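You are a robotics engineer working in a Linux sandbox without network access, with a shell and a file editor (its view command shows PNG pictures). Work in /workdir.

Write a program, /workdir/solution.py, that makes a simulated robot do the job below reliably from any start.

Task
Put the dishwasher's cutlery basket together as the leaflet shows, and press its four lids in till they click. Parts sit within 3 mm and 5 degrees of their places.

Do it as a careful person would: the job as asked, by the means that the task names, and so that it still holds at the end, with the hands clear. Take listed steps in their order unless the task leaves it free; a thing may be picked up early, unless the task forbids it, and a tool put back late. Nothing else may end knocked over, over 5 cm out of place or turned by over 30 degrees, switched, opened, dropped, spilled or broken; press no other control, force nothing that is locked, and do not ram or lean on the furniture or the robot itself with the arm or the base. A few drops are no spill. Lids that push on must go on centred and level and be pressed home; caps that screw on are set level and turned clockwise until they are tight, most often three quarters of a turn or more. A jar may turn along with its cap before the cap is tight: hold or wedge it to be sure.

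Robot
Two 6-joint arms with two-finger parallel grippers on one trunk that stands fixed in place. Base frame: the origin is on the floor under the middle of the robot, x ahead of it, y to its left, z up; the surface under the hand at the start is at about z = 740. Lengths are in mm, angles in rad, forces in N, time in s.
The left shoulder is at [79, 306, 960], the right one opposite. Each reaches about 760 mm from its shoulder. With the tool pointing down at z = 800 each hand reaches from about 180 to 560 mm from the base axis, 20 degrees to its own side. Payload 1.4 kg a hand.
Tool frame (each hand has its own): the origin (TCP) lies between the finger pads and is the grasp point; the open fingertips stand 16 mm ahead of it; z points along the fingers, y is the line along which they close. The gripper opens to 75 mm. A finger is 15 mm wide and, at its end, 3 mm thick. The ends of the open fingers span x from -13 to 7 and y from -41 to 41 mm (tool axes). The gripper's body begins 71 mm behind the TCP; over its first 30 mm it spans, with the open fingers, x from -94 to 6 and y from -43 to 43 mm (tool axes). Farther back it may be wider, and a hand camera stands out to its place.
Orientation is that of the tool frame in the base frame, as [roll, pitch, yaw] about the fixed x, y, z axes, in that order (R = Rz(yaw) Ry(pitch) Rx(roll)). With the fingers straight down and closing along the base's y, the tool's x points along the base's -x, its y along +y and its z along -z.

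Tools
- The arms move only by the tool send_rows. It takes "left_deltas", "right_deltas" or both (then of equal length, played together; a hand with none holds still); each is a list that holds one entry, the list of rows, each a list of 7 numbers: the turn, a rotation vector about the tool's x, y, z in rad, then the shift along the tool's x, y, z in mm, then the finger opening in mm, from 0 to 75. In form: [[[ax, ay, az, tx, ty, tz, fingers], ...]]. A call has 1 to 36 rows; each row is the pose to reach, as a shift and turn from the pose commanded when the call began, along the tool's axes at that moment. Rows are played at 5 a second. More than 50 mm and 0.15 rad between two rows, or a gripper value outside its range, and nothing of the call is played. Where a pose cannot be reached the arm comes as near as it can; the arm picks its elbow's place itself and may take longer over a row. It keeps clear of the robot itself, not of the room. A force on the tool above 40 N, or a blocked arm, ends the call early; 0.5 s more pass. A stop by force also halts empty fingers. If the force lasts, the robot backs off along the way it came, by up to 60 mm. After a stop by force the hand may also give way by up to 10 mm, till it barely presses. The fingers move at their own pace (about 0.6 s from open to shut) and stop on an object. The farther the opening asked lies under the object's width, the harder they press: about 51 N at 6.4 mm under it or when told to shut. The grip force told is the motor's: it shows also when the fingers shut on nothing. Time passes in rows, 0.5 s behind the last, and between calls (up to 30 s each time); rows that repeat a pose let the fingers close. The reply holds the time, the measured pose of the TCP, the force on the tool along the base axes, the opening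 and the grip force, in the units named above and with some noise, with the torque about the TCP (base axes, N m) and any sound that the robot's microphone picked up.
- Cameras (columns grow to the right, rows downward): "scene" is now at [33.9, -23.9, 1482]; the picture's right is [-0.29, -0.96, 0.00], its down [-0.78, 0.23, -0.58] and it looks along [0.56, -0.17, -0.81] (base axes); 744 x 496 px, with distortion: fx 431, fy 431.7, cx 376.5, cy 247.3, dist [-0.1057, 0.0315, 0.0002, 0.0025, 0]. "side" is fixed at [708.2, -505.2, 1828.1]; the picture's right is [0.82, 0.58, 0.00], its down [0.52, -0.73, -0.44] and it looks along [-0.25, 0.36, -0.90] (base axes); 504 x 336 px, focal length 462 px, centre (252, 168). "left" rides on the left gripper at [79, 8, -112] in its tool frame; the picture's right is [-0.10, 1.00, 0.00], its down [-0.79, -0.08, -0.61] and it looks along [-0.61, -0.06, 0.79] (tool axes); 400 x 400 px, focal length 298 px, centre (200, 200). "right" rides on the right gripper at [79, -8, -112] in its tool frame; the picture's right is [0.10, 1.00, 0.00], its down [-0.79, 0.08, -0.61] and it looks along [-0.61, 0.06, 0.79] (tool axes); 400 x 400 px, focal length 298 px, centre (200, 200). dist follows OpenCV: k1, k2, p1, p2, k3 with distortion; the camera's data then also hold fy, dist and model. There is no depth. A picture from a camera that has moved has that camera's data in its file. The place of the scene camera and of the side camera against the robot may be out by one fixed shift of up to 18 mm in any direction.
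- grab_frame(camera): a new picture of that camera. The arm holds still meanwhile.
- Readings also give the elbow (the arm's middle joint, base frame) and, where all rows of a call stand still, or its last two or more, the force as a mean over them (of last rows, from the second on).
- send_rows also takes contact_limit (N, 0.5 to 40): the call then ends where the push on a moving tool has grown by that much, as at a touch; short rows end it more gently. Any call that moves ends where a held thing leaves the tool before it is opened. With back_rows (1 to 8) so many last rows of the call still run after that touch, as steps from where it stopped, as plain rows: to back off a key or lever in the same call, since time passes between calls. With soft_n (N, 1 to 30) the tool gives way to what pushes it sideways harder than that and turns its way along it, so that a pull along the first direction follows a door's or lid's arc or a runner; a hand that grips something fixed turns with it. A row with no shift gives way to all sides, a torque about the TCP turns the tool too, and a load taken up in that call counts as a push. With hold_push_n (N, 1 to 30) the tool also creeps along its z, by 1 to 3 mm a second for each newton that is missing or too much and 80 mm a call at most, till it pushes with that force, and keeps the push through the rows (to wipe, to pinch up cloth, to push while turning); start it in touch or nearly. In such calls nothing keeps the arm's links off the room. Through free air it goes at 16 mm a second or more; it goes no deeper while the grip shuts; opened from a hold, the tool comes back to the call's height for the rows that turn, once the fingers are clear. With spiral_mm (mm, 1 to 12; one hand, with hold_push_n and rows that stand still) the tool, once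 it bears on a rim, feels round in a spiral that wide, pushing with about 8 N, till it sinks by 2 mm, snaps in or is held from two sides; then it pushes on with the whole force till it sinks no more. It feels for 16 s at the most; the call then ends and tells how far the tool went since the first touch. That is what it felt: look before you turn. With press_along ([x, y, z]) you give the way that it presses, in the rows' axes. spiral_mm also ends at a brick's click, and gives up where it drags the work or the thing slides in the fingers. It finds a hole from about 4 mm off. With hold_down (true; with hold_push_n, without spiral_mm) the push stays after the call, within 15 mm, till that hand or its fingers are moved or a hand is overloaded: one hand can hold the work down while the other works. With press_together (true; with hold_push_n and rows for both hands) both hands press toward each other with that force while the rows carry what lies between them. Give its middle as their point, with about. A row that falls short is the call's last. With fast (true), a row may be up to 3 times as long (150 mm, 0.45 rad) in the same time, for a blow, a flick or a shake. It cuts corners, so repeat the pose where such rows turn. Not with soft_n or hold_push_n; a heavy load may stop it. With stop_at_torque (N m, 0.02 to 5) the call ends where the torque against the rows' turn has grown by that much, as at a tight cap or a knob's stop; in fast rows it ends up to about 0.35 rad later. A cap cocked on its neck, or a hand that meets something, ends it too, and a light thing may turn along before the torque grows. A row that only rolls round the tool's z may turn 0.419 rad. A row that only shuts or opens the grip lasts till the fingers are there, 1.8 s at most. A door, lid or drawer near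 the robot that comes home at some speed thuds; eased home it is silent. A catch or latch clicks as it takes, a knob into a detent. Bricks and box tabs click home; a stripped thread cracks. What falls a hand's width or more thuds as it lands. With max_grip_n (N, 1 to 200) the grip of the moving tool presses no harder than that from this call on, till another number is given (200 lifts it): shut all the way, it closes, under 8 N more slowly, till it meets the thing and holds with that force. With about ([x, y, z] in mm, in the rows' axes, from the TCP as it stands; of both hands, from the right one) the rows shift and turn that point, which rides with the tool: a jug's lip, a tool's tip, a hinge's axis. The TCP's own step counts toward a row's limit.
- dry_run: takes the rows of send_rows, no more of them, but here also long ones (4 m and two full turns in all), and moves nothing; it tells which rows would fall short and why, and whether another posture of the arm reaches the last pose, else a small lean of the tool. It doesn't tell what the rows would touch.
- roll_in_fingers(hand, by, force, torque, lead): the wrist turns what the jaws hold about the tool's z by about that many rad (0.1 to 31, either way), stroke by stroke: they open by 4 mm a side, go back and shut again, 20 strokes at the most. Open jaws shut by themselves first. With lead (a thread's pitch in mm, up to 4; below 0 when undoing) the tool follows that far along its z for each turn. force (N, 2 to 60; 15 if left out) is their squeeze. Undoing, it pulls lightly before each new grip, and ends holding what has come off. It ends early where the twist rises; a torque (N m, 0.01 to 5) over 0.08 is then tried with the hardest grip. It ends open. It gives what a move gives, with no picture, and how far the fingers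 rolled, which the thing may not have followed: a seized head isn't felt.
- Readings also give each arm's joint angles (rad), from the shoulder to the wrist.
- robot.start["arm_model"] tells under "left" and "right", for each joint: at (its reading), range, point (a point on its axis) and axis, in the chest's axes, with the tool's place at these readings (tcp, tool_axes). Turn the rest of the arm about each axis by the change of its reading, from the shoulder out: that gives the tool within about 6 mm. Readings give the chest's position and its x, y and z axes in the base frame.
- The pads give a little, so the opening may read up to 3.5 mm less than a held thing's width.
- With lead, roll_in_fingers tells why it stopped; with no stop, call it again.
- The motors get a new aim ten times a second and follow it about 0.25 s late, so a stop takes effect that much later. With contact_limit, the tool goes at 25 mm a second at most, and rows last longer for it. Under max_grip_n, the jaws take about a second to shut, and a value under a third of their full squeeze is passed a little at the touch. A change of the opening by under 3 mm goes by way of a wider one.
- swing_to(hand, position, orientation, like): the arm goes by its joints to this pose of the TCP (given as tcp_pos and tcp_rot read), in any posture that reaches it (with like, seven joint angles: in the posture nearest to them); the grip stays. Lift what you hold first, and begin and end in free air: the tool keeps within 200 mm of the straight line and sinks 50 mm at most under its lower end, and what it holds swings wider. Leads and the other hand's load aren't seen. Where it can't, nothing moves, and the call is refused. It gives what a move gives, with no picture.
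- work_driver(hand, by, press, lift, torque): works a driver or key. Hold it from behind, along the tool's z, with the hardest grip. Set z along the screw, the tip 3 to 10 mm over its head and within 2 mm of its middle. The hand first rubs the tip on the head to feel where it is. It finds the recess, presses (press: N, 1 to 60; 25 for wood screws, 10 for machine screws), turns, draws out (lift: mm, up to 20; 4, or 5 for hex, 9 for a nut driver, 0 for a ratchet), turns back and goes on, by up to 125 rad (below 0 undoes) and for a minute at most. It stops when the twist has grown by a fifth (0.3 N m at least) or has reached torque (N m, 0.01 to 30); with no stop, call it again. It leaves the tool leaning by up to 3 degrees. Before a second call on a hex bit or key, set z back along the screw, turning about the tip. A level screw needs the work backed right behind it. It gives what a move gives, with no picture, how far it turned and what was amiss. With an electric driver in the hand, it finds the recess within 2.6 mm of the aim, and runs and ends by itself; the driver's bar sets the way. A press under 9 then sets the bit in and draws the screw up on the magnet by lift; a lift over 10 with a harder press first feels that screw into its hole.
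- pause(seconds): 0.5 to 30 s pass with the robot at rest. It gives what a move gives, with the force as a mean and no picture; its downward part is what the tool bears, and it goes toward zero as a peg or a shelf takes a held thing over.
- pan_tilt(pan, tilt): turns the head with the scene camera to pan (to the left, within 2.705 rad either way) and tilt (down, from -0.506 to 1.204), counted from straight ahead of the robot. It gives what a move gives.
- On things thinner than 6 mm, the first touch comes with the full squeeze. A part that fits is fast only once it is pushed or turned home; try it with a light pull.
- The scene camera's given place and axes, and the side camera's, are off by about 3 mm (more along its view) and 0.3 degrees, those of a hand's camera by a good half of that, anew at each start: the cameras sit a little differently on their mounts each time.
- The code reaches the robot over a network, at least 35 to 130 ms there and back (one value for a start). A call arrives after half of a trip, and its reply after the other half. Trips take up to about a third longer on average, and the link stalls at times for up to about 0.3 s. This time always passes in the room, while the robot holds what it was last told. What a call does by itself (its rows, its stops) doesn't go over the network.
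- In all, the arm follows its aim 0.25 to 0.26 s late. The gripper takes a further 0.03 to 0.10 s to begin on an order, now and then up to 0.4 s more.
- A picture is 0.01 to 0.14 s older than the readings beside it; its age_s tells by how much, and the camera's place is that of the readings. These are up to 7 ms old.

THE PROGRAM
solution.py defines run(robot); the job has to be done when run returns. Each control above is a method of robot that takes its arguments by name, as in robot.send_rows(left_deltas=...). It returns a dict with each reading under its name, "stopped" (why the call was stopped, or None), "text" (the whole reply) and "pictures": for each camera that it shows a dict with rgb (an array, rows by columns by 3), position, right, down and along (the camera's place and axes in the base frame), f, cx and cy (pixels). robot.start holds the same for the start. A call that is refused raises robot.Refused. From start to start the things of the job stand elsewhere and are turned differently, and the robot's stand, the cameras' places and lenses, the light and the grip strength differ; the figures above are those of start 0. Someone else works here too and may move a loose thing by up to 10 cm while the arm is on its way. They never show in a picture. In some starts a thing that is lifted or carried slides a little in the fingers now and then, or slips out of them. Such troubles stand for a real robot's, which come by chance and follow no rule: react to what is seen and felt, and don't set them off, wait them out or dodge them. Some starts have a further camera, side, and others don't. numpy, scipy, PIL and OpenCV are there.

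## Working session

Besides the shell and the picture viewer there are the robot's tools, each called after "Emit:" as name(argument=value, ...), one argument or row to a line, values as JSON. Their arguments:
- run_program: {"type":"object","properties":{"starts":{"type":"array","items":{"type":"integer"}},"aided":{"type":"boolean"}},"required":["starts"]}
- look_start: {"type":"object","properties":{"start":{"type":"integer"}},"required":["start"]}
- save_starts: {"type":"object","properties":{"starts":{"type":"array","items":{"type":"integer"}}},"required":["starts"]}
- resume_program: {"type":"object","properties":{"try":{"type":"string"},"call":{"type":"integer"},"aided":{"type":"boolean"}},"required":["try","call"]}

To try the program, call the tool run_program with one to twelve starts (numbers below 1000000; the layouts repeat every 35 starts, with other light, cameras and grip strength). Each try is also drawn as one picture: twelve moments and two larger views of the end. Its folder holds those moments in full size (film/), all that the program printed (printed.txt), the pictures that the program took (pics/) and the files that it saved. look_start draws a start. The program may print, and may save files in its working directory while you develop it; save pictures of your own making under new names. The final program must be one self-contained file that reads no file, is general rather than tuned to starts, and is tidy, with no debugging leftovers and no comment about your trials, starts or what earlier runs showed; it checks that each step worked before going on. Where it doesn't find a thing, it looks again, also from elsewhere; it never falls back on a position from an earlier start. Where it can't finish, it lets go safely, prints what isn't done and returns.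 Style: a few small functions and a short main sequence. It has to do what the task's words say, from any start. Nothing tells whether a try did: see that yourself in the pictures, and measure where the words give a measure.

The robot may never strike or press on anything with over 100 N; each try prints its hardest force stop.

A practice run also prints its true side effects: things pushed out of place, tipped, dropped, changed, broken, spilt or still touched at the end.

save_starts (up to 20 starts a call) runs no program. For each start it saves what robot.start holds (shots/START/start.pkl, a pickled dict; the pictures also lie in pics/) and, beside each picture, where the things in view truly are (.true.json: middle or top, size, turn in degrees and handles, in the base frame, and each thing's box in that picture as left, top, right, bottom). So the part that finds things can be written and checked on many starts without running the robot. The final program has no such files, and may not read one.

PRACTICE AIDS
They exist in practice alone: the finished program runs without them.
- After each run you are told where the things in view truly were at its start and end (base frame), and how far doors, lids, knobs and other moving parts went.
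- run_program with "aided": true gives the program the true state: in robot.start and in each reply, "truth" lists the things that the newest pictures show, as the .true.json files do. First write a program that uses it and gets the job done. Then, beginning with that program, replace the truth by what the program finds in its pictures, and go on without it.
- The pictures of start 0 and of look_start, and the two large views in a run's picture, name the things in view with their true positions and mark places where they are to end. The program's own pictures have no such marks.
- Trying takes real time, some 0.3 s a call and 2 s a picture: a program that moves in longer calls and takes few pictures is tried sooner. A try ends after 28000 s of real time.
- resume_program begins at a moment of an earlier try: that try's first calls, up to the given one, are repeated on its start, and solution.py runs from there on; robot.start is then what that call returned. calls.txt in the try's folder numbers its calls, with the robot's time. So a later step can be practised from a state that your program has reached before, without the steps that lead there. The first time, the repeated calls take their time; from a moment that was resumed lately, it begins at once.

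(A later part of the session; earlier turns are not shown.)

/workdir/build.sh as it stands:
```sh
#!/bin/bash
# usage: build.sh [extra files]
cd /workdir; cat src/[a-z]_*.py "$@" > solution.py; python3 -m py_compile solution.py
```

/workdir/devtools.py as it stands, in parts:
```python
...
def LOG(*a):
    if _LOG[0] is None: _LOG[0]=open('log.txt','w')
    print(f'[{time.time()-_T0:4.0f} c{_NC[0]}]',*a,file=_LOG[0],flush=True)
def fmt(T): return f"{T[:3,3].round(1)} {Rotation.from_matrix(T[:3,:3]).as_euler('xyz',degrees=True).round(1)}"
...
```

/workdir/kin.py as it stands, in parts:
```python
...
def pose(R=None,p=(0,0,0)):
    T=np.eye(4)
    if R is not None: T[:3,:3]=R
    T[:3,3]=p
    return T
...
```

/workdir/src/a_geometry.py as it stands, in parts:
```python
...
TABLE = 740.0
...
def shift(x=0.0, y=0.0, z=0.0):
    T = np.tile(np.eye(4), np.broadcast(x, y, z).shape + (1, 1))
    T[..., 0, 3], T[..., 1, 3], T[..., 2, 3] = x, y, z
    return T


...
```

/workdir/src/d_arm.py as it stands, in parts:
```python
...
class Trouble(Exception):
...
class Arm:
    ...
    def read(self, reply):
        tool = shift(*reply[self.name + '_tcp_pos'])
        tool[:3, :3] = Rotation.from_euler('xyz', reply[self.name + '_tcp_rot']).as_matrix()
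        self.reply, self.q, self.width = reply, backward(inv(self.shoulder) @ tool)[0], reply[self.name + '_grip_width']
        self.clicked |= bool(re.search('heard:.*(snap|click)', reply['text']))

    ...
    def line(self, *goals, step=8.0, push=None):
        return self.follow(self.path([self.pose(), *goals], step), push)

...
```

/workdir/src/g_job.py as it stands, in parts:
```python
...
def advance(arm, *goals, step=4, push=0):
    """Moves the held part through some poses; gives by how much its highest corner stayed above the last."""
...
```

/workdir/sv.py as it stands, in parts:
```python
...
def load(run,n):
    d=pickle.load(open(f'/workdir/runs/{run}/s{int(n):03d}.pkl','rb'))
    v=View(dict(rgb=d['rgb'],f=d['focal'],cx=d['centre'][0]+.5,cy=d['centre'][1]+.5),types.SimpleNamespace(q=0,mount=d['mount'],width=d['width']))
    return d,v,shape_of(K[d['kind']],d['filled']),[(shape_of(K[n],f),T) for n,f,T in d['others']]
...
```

```bash
cd /workdir && cat src/g_job.py
```

```text
# ---------------------------------------------------------------- planning

RIM = 95.0
FLATWISE = np.vstack([pinch(0, 5, 11.5, 90, range(-20, 6, 5)), pinch(0, -5, 11.5, 90, range(10, 36, 5))])
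LOOSE_LID = np.vstack([FLATWISE, pinch(0, 0, 11.5, 0, range(-20, 31, 5))])
Part = collections.namedtuple('Part', 'kind thing seat pose')  # a loose lid, or a plate in a seat of a thing, at a pose on that thing


def cornered(kind, seat, inward, z, tilt=1):
    """A part's pose over its seat, tilted so that a corner on the camera's side leads; that corner is z above the rim."""
    side, raised = (np.array([-np.sign(inv(seat)[0, 3]), -1, 0]), (5, 7)) if kind is LID else (np.array([-1, 0, 0]), (11, 0))
    corner, slope = side * kind.half, tilt * side[:2] * raised / (2 * kind.half[:2])
    return seat @ shift(*corner - side * inward + (0, 0, RIM - seat[2, 3] + z)) @ twist([-slope[1], slope[0], 0, 0, 0, 0]) @ shift(*-corner)


def hover(kind, seat, z=None):
    """Where a part waits over its seat; a lid keeps wide of the handle's bar."""
    if kind is LID:
        return shift(y=10 * np.sign(seat[1, 3])) @ cornered(kind, seat, 0, z or 44)
    return cornered(kind, seat, 0, z or 40)


def stations(kind, seat):
    """The poses of a part on its way into a seat that try the arm's reach the most."""
    return np.array([seat, cornered(kind, seat, 0, 0, 0), hover(kind, seat)])


def lifted(poses):
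    return poses[..., None, :, :] @ shift(z=np.array([0, 50]))


def room(arm, ways, grips):
    """For each way (a row of a part's poses) and each grip, the least room that is left in the joints."""
    return arm.solve(ways[..., None, :, :] @ grips)[1].min(-2)


def crosswise(kind, grip):
    return kind is LID and abs(grip[1, 1]) > .7


def width_at(kind, grip):
    return 24.0 if crosswise(kind, grip) else kind.width


def opening_for(kind, grip):
    return width_at(kind, grip) + 18


def graspable(cell, arm, part, grip, but=()):
    """Whether the open hand can come down on a part, seeing it past the robot's own body, in a way that has not failed before."""
    place, opening = part.thing.pose() @ part.pose, opening_for(part.kind, grip)
    tools = shift(z=np.array([0, 20, 45])) @ place @ grip
    if any(mm < 6 and degrees < 3 for mm, degrees in (apart(tools[0], tool) for tool in cell.failed)):
        return False
    if hidden(BODY.boxes, (tools[1] @ arm.mount)[:3, 3], apply(place, shape_of(part.kind).skin)).mean() > .3:
        return False
    return cell.leeway(arm, tools, opening, [part.thing, *but]) > 7 and (part.kind is LID or cell.leeway(arm, tools, opening) > 3)


def lying(lid, place):
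    """A lid as it would lie at some place."""
    return Part(LID, lid, None, inv(lid.pose()) @ place)


def lid_holds(lid):
    """Parts and grips for a lid that is only to be laid elsewhere: as it lies, or so that the shutting fingers twist it into line."""
    return [([lying(lid, way) for way in both_ways(lid.pose() @ turn('z', np.array(angles) * DEG))], grips)
            for angles, grips in (([0], LOOSE_LID), ([-30, 30], FLATWISE))]


def hemmed_in(cell):
    """A function that tells which lids the basket would keep the hands from, at some place and with some margin."""
    tall = [thing for thing in cell.things if thing.kind is not LID]

    def hands(lid):
        return [apply(lid.pose() @ part.pose @ grip, hand(opening_for(LID, grip)))
                for parts, grips in lid_holds(lid) for part in parts for arm in cell.arms
                for grip in grips[room(arm, lifted(lid.pose() @ part.pose), grips) > .05] if graspable(cell, arm, part, grip, tall)]
    options = [(lid, points) for lid in cell.all(LID) if (points := hands(lid))]
    return lambda place, margin: {lid for lid, points in options if all(gap(apply(inv(place), one), cell.basket.shape.solids) < margin for one in points)}


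def supply(cell, kind):
    """The parts of a kind that are still to be put in, each both ways round."""
    lying = [(thing, None, np.eye(4)) for thing in cell.all(kind)]
    standing = [(t, i, t.kind.seats[i][1]) for t in cell.things if t.kind is not BASKET for i in t.filled if t.kind.seats[i][0] is kind]
    return [Part(kind, thing, seat, way) for thing, seat, pose in lying + standing for way in both_ways(pose)]


def empty_seats(cell, kind):
    return [index for index, (k, _) in enumerate(BASKET.seats) if k is kind and index not in cell.basket.filled]


def plans(cell, parts, grips, ways, merit=0):
    """Carries of one of the parts along one of the ways, the easiest first: arm, part, grip, the way's index."""
    sources = np.array([part.thing.pose() @ part.pose for part in parts])
    rooms = np.array([np.minimum(room(arm, lifted(sources), grips)[:, None], room(arm, ways, grips)) for arm in cell.arms])
    merit = np.minimum(rooms, .3) + (merit - apart(sources[:, None], ways[:, 0])[0] / 3000)[..., None]
    merit += .05 * cell.whim(2, len(parts), 1, len(grips))
    can_take = functools.cache(lambda arm, part, grip: graspable(cell, cell.arms[arm], parts[part], grips[grip]))
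    enough = rooms > max(.05 - .01 * cell.setbacks, .02)
    for arm, part, way, grip in np.argwhere(enough)[np.argsort(-merit[enough])]:
        if can_take(arm, part, grip) and cell.leeway(cell.arms[arm], ways[way, 0] @ grips[grip], 14.0, cell.all(LID)) > 4:
            yield cell.arms[arm], parts[part], grips[grip], way


def seat_ways(cell, index):
    kind, seat = BASKET.seats[index]
    return cell.basket.pose() @ np.array([stations(kind, way) for way in both_ways(seat)])


def seating_plan(cell, parts, index):
    """The easiest way to bring one of some like parts to a seat: arm, part, grip, way; or None."""
    return next(plans(cell, parts, parts[0].kind.grips, seat_ways(cell, index)), None)


def hardest_first(cell, parts):
    """The empty seats for some like parts, those first to which the fewest of them can be brought."""
    def choices(index):
        return sum(seating_plan(cell, parts[i:i + 2], index) is not None for i in range(0, len(parts), 2))
    return sorted(empty_seats(cell, parts[0].kind), key=lambda index: (choices(index), seat_ease(cell, cell.basket.pose(), index)))


def seat_for(cell, arm):
    """A seat that can be reached with a part as it is held, if possible the one that it was taken for: index, pose; or None."""
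    kind, grip = arm.load.kind, arm.load.grip
    for index in sorted(empty_seats(cell, kind), key=lambda index: index != arm.load.bound_for):
        ways = seat_ways(cell, index)
        rooms = room(arm, ways, grip[None])[:, 0] - 9 * (cell.clearance(apply(ways[:, 0] @ grip, hand(14.0)), cell.all(LID)) < 2)
        if rooms.max() > .01 and not crosswise(kind, grip):
            return index, both_ways(BASKET.seats[index][1])[np.argmax(rooms)]


def seat_room(arm, places, index, grips):
    """For poses of the basket, the room in the joints with the best of some grips at one seat."""
    kind, seat = BASKET.seats[index]
    solids = shape_of(BASKET, frozenset(range(8 * (kind is LID))) - {index}).solids
    return np.max([room(arm, places[..., None, :, :] @ stations(kind, way), grips[gap(apply(way @ grips, hand(14.0)), solids) > 4]).max(-1, initial=-1)
                   for way in both_ways(seat)], 0)


def holds(cell, arm, kind):
    """The grips with which an arm can take every plate of a kind; a lid can be laid ready for any grip."""
    if kind is LID:
        return LID.grips
    rooms = room(arm, lifted(np.array([part.thing.pose() @ part.pose for part in supply(cell, kind)])), kind.grips)
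    return kind.grips[np.maximum(rooms[::2], rooms[1::2]).min(0) > .06]


def seat_ease(cell, places, index):
    return np.max([seat_room(arm, places, index, holds(cell, arm, BASKET.seats[index][0])) for arm in cell.arms], 0)


def ease(cell, places):
    """For poses of the basket, the room in the joints at the hardest of its empty seats."""
    return np.min([seat_ease(cell, places, index) for index in range(len(BASKET.seats)) if index not in cell.basket.filled], 0)


def grid(area, step, degrees):
    x, y, yaw = np.meshgrid(*(np.arange(*span, step) for span in area.T), np.arange(0, 180, degrees) * DEG)
    return (shift(x, y, TABLE) @ turn('z', yaw)).reshape(-1, 4, 4)


def footprint(kind, places):
    return apply(places, shape_of(kind).skin[shape_of(kind).skin[:, 2] == 0])


def inside(area, kind, places):
    corners = apply(places, kind.half * [(1, 1, 0), (1, -1, 0), (-1, 1, 0), (-1, -1, 0)])[..., :2]
    return ((corners > area[0]) & (corners < area[1])).all((-1, -2))


def spacing(kind, places, other, poses):
    """For each of the places of one kind, the gap between its outline and those of another kind at some poses."""
    block = np.array([[-other.half, other.half]])
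    return np.min([gap(apply(inv(pose), footprint(kind, places)), block) for pose in poses], 0)


# ---------------------------------------------------------------- picking and placing

def grasp(cell, arm, part, grip):
    """Shuts the fingers on a part; gives the grip that came about."""
    thing, width = part.thing, width_at(part.kind, grip)
    LOG('plan', arm.name, part.kind.name, part.seat, fmt(thing.pose() @ part.pose @ grip), 'room', arm.solve(thing.pose() @ part.pose @ grip)[1].round(2))  #DBG

    def goal(z):
        return shift(z=z) @ thing.pose() @ part.pose @ grip
    cell.failed.append(goal(0))
    cell.park(cell.other(arm))
    arm.opening = opening_for(part.kind, grip)
    cell.travel(arm, *[goal(z) for z in (100, 70) if arm.solve(goal(z))[1] > .05][:1], goal(45))
    cell.confirm(arm, thing)
    arm.settle(goal(22))
    cell.confirm(arm, thing)
    arm.line(goal(0), step=5)
    if apart(arm.pose(), goal(0))[0] > 5:
        cell.lose(thing)
    arm.settle(goal(0), 1.2, 5)
    miss = untwist(inv(goal(0)) @ arm.pose())
    arm.fingers(0.0)
    arm.clicked = False
    LOG('grasp', thing.kind.name, 'miss', miss * ([57] * 3 + [1] * 3), 'after', untwist(inv(goal(0)) @ arm.pose()) * ([57] * 3 + [1] * 3), 'width', arm.width)  #DBG
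    if not width - 2 < arm.width < width + 4:
        cell.lose(thing)
    cell.failed.pop()
    return grip @ twist(miss * (0, 1, 0, 1, 0, 1))


def take(cell, arm, part, grip, bound_for):
    arm.load = Load(arm, part, grasp(cell, arm, part, grip), bound_for)
    if part.seat is None:
        cell.things.remove(part.thing)
    else:
        part.thing.filled -= {part.seat}
    arm.rise(120)


def release(arm):
    arm.load = None
    arm.fingers(arm.width + 8)
    arm.rise(45)


def free_spots(cell, lid, way):
    """Places for a lid, each both ways round, that are off the way that the basket is to go; and the room about them."""
    spots = grid(cell.area, 10, 30)
    spots = spots[inside(cell.area + [[0, -10], [0, 10]], LID, spots)]
    free = np.min([spacing(LID, spots, BASKET, way[-1:]) - 12] + [spacing(LID, spots, t.kind, [t.pose()]) for t in cell.things if t is not lid], 0)
    spots, free = spots[free > 8], free[free > 8]
    off_way = spacing(LID, spots, BASKET, way[::-2]) > 10
    return both_ways(spots[off_way]), np.repeat(np.minimum(free[off_way], 40), 2)


def lay_down(cell, arm, spot):
    lid = arm.load.part.thing
    cell.failed.append(spot @ arm.load.grip)
    cell.travel(arm, spot @ shift(z=50) @ arm.load.grip)
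    gauge(cell, arm)
    arm.settle(spot @ shift(z=10) @ arm.load.grip, 2)
    arm.line(spot @ shift(z=-2) @ arm.load.grip, step=4, push=0)
    LOG('aside', fmt(spot), fmt(arm.load.pose()))  #DBG
    if arm.load.pose()[2, 3] > TABLE + 5:
        raise Trouble('the lid does not come down on the table')
    cell.failed.pop()
    lid.put(spot, resting(2, 3))
    cell.things.append(lid)
    release(arm)
    cell.confirm(arm, lid)


def set_aside(cell, lid, way, seats, ready):
    """Lays a lid handy for some seats, or quite ready for the first, off the way (poses) that the basket is to go; tells whether it could."""
    spots, free = free_spots(cell, lid, way)
    if not len(spots):
        return False
    direct, by_relay = -1, -1
    for arm in cell.arms:
        at_seat = np.array([max(seat_room(arm, way[-1], i, grip[None]) for i in seats) for grip in LID.grips])
        direct = np.maximum(direct, np.minimum(room(arm, lifted(spots), LID.grips), at_seat).max(1))
        by_relay = np.maximum(by_relay, np.minimum(room(arm, lifted(spots), LOOSE_LID[::2]).max(1), at_seat.max()))
    direct, by_relay = (np.repeat(np.clip(rooms.reshape(-1, 2).max(1), 0, .2), 2) for rooms in (direct, by_relay))
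    keep = direct > .02 if ready else apart(spots, lid.pose())[0] > 10 + 20 * cell.setbacks
    spots, merit = spots[keep], (2 * direct + by_relay + free / 100)[keep]
    seatable = functools.cache(lambda i: seating_plan(cell, [lying(lid, spot) for spot in spots[2 * i:2 * i + 2]], seats[0]))
    for arm, part, grip, index in itertools.chain(*(plans(cell, *hold, lifted(spots), merit) for hold in lid_holds(lid))):
        if (not ready or seatable(index // 2)) and graspable(cell, arm, lying(lid, spots[index]), grip):
            take(cell, arm, part, grip, None)
            lay_down(cell, arm, spots[index])
            return True
    return False


def put_back(cell, arm):
    """Lays a held lid on a free spot, or stands a held plate where it came from."""
    kind, thing, seat, pose = arm.load.part
    if kind is LID:
        spots, free = free_spots(cell, thing, cell.basket.pose()[None])
        rooms = np.minimum(room(arm, lifted(spots), arm.load.grip[None])[:, 0], .2)
        for index in np.argsort(-rooms - free / 400):
            if rooms[index] > .02 and graspable(cell, arm, lying(thing, spots[index] @ shift(z=4)), arm.load.grip):
                return lay_down(cell, arm, spots[index])
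        raise Trouble('there is no free spot for a lid')
    cell.travel(arm, thing.pose() @ pose @ shift(z=110) @ arm.load.grip)
    gauge(cell, arm)
    arm.line(thing.pose() @ pose @ shift(z=22) @ arm.load.grip)
    lower(cell, arm, thing, pose)
    thing.filled |= {seat}
    release(arm)


def drag_grip(cell, way, lids):
    """The easiest arm and grip with which to draw the basket along a way, once some lids are gone; or None."""
    basket, opening = cell.basket, opening_for(BASKET, None)
    grips = (both_ways(np.eye(4))[:, None] @ BASKET.grips).reshape(-1, 4, 4)
    options = [(spare, arm, grip) for arm in cell.arms for spare, grip in zip(room(arm, lifted(way), grips).min(0), grips) if spare > .05]
    for _, arm, grip in sorted(options, key=lambda option: -option[0]):
        if graspable(cell, arm, Part(BASKET, basket, None, np.eye(4)), grip) and cell.leeway(arm, way @ grip, opening, [basket] + lids) > 10:
            return arm, grip


def drag_plan(cell):
    """Where the basket's seats or a lid are hard to reach: its best way to a better place, the lids in the way, arm, grip; or None."""
    start, best, hemmed = cell.basket.pose(), (np.inf, None), hemmed_in(cell)
    present, stuck = ease(cell, start[None])[0], hemmed(start, 8)
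    if present > (.055 if cell.basket.filled else .12) and not stuck:
        return None
    least = .08 if stuck else max(present + .05, .08)
    places = grid(np.array([(370, -160), (540, 120)]), 15, 15)
    places = both_ways(places[inside(cell.area, BASKET, places)])
    places = places[apart(start, places)[1] <= 90]
    rooms = ease(cell, places)
    costs = sum(apart(start, places)) - 400 * np.minimum(rooms, .2) + 20 * cell.whim(len(places))
    for cost, place in sorted(zip(costs[rooms > least], places[rooms > least]), key=lambda pair: pair[0]):
        if cost > best[0]:
            break
        way = np.vstack([start[None], between(start, place, 15)])
        free = min(spacing(t.kind, t.pose(), BASKET, way[len(way) // 3:]) - 12 - 6 * (t.kind is STAND) for t in cell.all(RACK) + cell.all(STAND))
        lids = [lid for lid in cell.all(LID) if spacing(LID, lid.pose(), BASKET, way) < 10 or spacing(LID, lid.pose(), BASKET, way[-1:]) < 22]
        lids += list(hemmed(place, 15) - set(lids)) if free > 8 else []
        cost += 70 * len(lids) + 3 * max(30 - free, 0)
        if free > 8 and cost < best[0] and stuck.isdisjoint(lids) and (hold := drag_grip(cell, way, lids)) and all(len(free_spots(cell, lid, way)[0]) for lid in lids):
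            best = cost, (way, lids, *hold)
    return best[1]


def draw_basket(cell, way, lids, arm, grip):
    """Clears the basket's way of lids and draws it along by its wall."""
    basket = cell.basket
    LOG('drag', arm.name, fmt(basket.pose()), '->', fmt(way[-1]), 'lids', len(lids), 'ease', ease(cell, way[-1:]))  #DBG
    if not all(set_aside(cell, lid, way, empty_seats(cell, LID), False) for lid in lids):
        raise Trouble('a lid cannot be cleared out of the way')
    grip = grasp(cell, arm, Part(BASKET, basket, None, np.eye(4)), grip)
    arm.line(*(shift(z=2) @ way @ grip), way[-1] @ grip, step=10, push=0)
    arm.line(way[-1] @ grip, push=0)
    basket.put(upright(arm.pose() @ inv(grip)), resting(3, 5))
    release(arm)
    cell.confirm(arm, basket)


# ---------------------------------------------------------------- putting a part in

def advance(arm, *goals, step=4, push=0):
    """Moves the held part through some poses; gives by how much its highest corner stayed above the last."""
    corners = arm.load.kind.half * [(1, 1, 0), (1, -1, 0), (-1, 1, 0), (-1, -1, 0)]
    arm.line(*(goal @ arm.load.grip for goal in goals), step=step, push=push)
    short = (apply(arm.load.pose(), corners) - apply(goals[-1], corners))[:, 2].max()
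    LOG('   advance', 'push', round(push, 1), 'short', short.round(1), 'err', untwist(inv(goals[-1]) @ arm.load.pose()) * ([57] * 3 + [1] * 3), 'z', (arm.load.pose()[2, 3] - TABLE).round(1))  #DBG
    return short


def enter(cell, arm, seat, aside):
    """Brings one corner of the part in first, lays it against the wall and lets the rest down."""
    kind, basket = arm.load.kind, cell.basket
    inset = np.array([2.5, 1.5, 0])

    def at(inward, z, tilt=1):
        return basket.pose() @ cornered(kind, seat, inward, z, tilt) @ shift(y=aside)
    if kind is LID:
        arm.line(basket.pose() @ hover(kind, seat, 8) @ arm.load.grip)
    arm.settle(at(inset, 5) @ arm.load.grip, 1.5)
    cell.confirm(arm, basket)
    arm.settle(at(inset, 3) @ arm.load.grip)
    cell.belief.loosen(basket.row, resting(1, 2))
    for goals in ([at(inset, -4)], [at(-1.5, -4), at(-1.2, -4.5, 0)]):
        if advance(arm, *goals) > 2 and all(advance(arm, goals[-1], push=push) > 2 for push in (.7, 1.4)):
            return False
    return True


def lower(cell, arm, thing, seat):
    """Lets a plate down in short steps. Where it catches, it is eased back, aimed anew and tried a little to one side."""
    def height():
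        return (inv(thing.pose() @ seat) @ arm.load.pose())[2, 3]
    for aside in (0, 0, 1.2, -1.2, 2.2, -2.2):
        cell.belief.loosen(thing.row, resting(1, 2))
        cell.confirm(arm, thing)
        place, push = thing.pose() @ seat @ shift(y=aside), 0
        advance(arm, place @ shift(z=height()))
        while push < 3 and (start := height()) > 1.5:
            short = advance(arm, place @ shift(z=max(start - (6 if start > 76 or push > 1 else 10), -1.5)), step=5, push=push)
            push = np.clip(push + .3 * short, 0, 2.9) if start - height() > 2 else push + 1.4
        if height() < 6:
            return True
        advance(arm, place @ shift(z=height() + 5))
    return False


def click(cell, arm, seat):
    """Presses a lid straight down, harder each time, till it clicks."""
    place = cell.basket.pose() @ seat
    for push in (0, 5, 10, 15, 20, 25):
        if not arm.clicked:
            advance(arm, place, push=push)
    advance(arm, place, push=1)
    return arm.clicked


def gauge(cell, arm, view=None):
    """Measures how a part lies in the fingers now: a lid by the hand's own camera, a plate broadside by the other hand's."""
    load, helper = arm.load, cell.other(arm)
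    if load.kind is LID:
        cell.belief.loosen(load.row, doubt([.1, 4, .1], [2.5, .1, 3]))
        cell.see(view or arm.look(), load, 4)
    else:
        cell.belief.loosen(load.row, doubt([.1, 7, .1], [5, .1, 9]))
        for distance in (280, 350):
            if view := cell.glance(helper, apply(load.pose(), (0, 0, 10)), distance, load.pose()[:3, 1]):
                study(cell, [view], BENCH)
                if cell.see(view, load, 12):
                    break
        cell.park(helper)
    LOG('gauge', cell.belief.x[load.row] * ([57] * 3 + [1] * 3), 'width', arm.width)  #DBG


def withdraw(arm, basket, seat):
    kind, place = arm.load.kind, basket.pose() @ seat
    clear = place @ shift(z=max((inv(place) @ arm.load.pose())[2, 3], RIM + 8 - seat[2, 3]))
    arm.line(*(pose @ arm.load.grip for pose in (clear, basket.pose() @ hover(kind, seat, 8), basket.pose() @ hover(kind, seat))), push=0)
    arm.belief.loosen(basket.row, resting(2, 5))


def insert(cell, arm, index, seat):
    """One try at putting the held part into a seat of the basket."""
    load, basket, home = arm.load, cell.basket, False
    cell.travel(arm, basket.pose() @ hover(load.kind, seat) @ load.grip)
    gauge(cell, arm, cell.confirm(arm, basket))
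    load.tries += 1
    try:
        home = (enter(cell, arm, seat, (0, 0, 1, -1)[load.tries - 1])
                and (click(cell, arm, seat) if load.kind is LID else lower(cell, arm, basket, seat)))
    finally:
        if not home and arm.width > EMPTY:
            LOG('RETRY')  #DBG
            withdraw(arm, basket, seat)
    if home:
        basket.filled, cell.setbacks = basket.filled | {index}, 0
        LOG('===== done', load.kind.name, index)  #DBG
        release(arm)
        cell.belief.loosen(basket.row, resting(1, 3))
        cell.confirm(arm, basket)
```

```bash
cd /workdir && python3 - <<'E'
import re
p='src/g_job.py'
s=open(p).read()
old="""    arm.line(spot @ shift(z=-2) @ arm.load.grip, step=4, push=0)
    LOG('aside', fmt(spot), fmt(arm.load.pose()))  #DBG
    if arm.load.pose()[2, 3] > TABLE + 5:
        raise Trouble('the lid does not come down on the table')
"""
new="""    for push in (0, 1.5):
        advance(arm, spot @ shift(z=-2), push=push)
        if arm.load.pose()[2, 3] < TABLE + 5:
            break
    else:
        raise Trouble('the lid does not come down on the table')
    LOG('aside', fmt(spot), fmt(arm.load.pose()))  #DBG
"""
assert old in s
open(p,'w').write(s.replace(old,new))
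E
./build.sh devtools.py exp4.py && cat devtools.py exp4.py ev.sh tl.sh sv.py && cp -r src old/src_029
```

```text
# appended to development builds only
import pickle,time,traceback
np.set_printoptions(precision=2,suppress=True,linewidth=200)
_T0=time.time();_LOG=[None];_N=[0];_ROBOT=[None];_NC=[0]
def LOG(*a):
    if _LOG[0] is None: _LOG[0]=open('log.txt','w')
    print(f'[{time.time()-_T0:4.0f} c{_NC[0]}]',*a,file=_LOG[0],flush=True)
def fmt(T): return f"{T[:3,3].round(1)} {Rotation.from_matrix(T[:3,:3]).as_euler('xyz',degrees=True).round(1)}"
def draw(v,items,k=2,gain=.7,mask=False,others=()):
    im=cv2.resize((255*(v.rgb/255.)**gain).astype(np.uint8),None,fx=k,fy=k,interpolation=cv2.INTER_CUBIC)
    if mask:
        m=cv2.resize(v.free,None,fx=k,fy=k,interpolation=cv2.INTER_NEAREST); im[...,0][m==0]=np.minimum(im[...,0][m==0].astype(int)+50,255)
    for i,(sh,T) in enumerate(items):
        uv=((v.project(apply(T,sh.points[v.visible(sh,T,items[:i]+items[i+1:]+list(others))]))+.5)*k).astype(int)
        for dx,dy in itertools.product(range(1+int(k>3)*2),repeat=2): im[np.clip(uv[:,1]+dy-(k>3),0,im.shape[0]-1),np.clip(uv[:,0]+dx-(k>3),0,im.shape[1]-1)]=[(0,255,0),(255,0,0),(255,255,0),(0,255,255),(255,0,255)][i%5]
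    return im[:int(305*k)]
def save(f,im): cv2.imwrite(f,im[...,::-1])
def true_pose(t): return shift(*t['centre'][:2],t['foot_top_z'][0])@turn('z',t['yaw']*DEG)
def SHOW(cell,arm,view,thing,found,model):
    _N[0]+=1
    g=model(cell.belief.x)
    LOG(f'  see#{_N[0]}',arm.name,type(thing).__name__,thing.kind.name,'s',round(float(found.score),1),'q',round(float(found.quality),2),'innov',untwist(inv(g)@found.pose)*([57]*3+[1]*3))
    bodies=cell.things+[a.load for a in cell.arms if a.load]
    pickle.dump(dict(rgb=view.rgb,mount=view.mount,focal=view.focal,centre=view.centre,width=arm.width,tool=view.tool(),guess=g,pose=found.pose,kind=thing.kind.name,filled=getattr(thing,'filled',frozenset()),
        others=[(t.kind.name,getattr(t,'filled',frozenset()),inv(view.tool())@t.pose()) for t in bodies if t is not thing]),open(f's{_N[0]:03d}.pkl','wb'))
class Spy:
    def __init__(s,r): s.r=r;s.start=r.start;s.Refused=r.Refused;s.truth=r.start.get('truth')
    def __getattr__(s,n):
        def f(**k):
            _NC[0]+=1
            r=getattr(s.r,n)(**k)
            if r.get('truth'): s.truth=r['truth']
            ex=[l for l in r['text'].split('\n') if l.strip() and (not l.startswith(('time','left','right','chest','head')) or 'out of reach' in l)]
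            if n!='grab_frame' and (ex or r['stopped']): LOG('  !!',r['stopped'],ex)
            return r
        return f
def JOINTS(*a):
    with open('joints.pkl','ab') as f: pickle.dump(a,f)
_run=run
def run(robot):
    try: _run(Spy(robot))
    except Exception as e:
        LOG(traceback.format_exc());print('CRASH',repr(e))
    print(round(time.time()-_T0),'s')
#!/bin/bash
# ev.sh run : notable events
grep "TROUBLE\|=====\|aside\|drag\|RETRY\|!! [^N]\|out of reach\|thud\|Traceback\|Error" runs/$1/log.txt | sed 's/^\[ *[0-9]* c/c/' | tr -s ' ' | sed 's/\[ /[/g; s/ \]/]/g; s/===== done //; s/ 740.\] \[-\?0. -\?0./;/g; s/hand out of reach, approached as far as the arm can//; s/TROUBLE the/T/' | cut -c1-${2:-90} | tr '\n' '|'; echo
#!/bin/bash
# tl.sh run from to : compact log between call numbers
awk -v a=$2 -v b=$3 '{if(match($0,/c[0-9]+\]/)){c=substr($0,RSTART+1,RLENGTH-2)+0} if(c>=a&&c<=b)print}' runs/$1/log.txt | sed 's/^\[ *[0-9]* c/c/' | tr -s ' ' | sed 's/\[ /[/g; s/ \]/]/g; s/Thing //; s/innov //; s/advance push/p/' | awk '{k=$1 $3 $4 $5 $7; if($2~/^see/ && k==last) next; last=k; print}' | cut -c1-${4:-130}
# sv.py run n1 n2 ... [k=..] overlay of saved fits
from core import *
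import sys,types
def load(run,n):
    d=pickle.load(open(f'/workdir/runs/{run}/s{int(n):03d}.pkl','rb'))
    v=View(dict(rgb=d['rgb'],f=d['focal'],cx=d['centre'][0]+.5,cy=d['centre'][1]+.5),types.SimpleNamespace(q=0,mount=d['mount'],width=d['width']))
    return d,v,shape_of(K[d['kind']],d['filled']),[(shape_of(K[n],f),T) for n,f,T in d['others']]
if __name__=='__main__':
    run=sys.argv[1];ims=[]
    for n in sys.argv[2:]:
        raw=n.endswith('r');d,v,sh,oth=load(run,n.rstrip('r'))
        im=draw(v,[] if raw else [(sh,d['pose'])],k=1.6,others=oth);im=np.ascontiguousarray(im);cv2.putText(im,n,(5,15),0,.5,(255,0,0));ims.append(im)
    while len(ims)%2: ims.append(ims[0]*0)
    save('v/sv.png',np.vstack([np.hstack(ims[i:i+2]) for i in range(0,len(ims),2)]))
```

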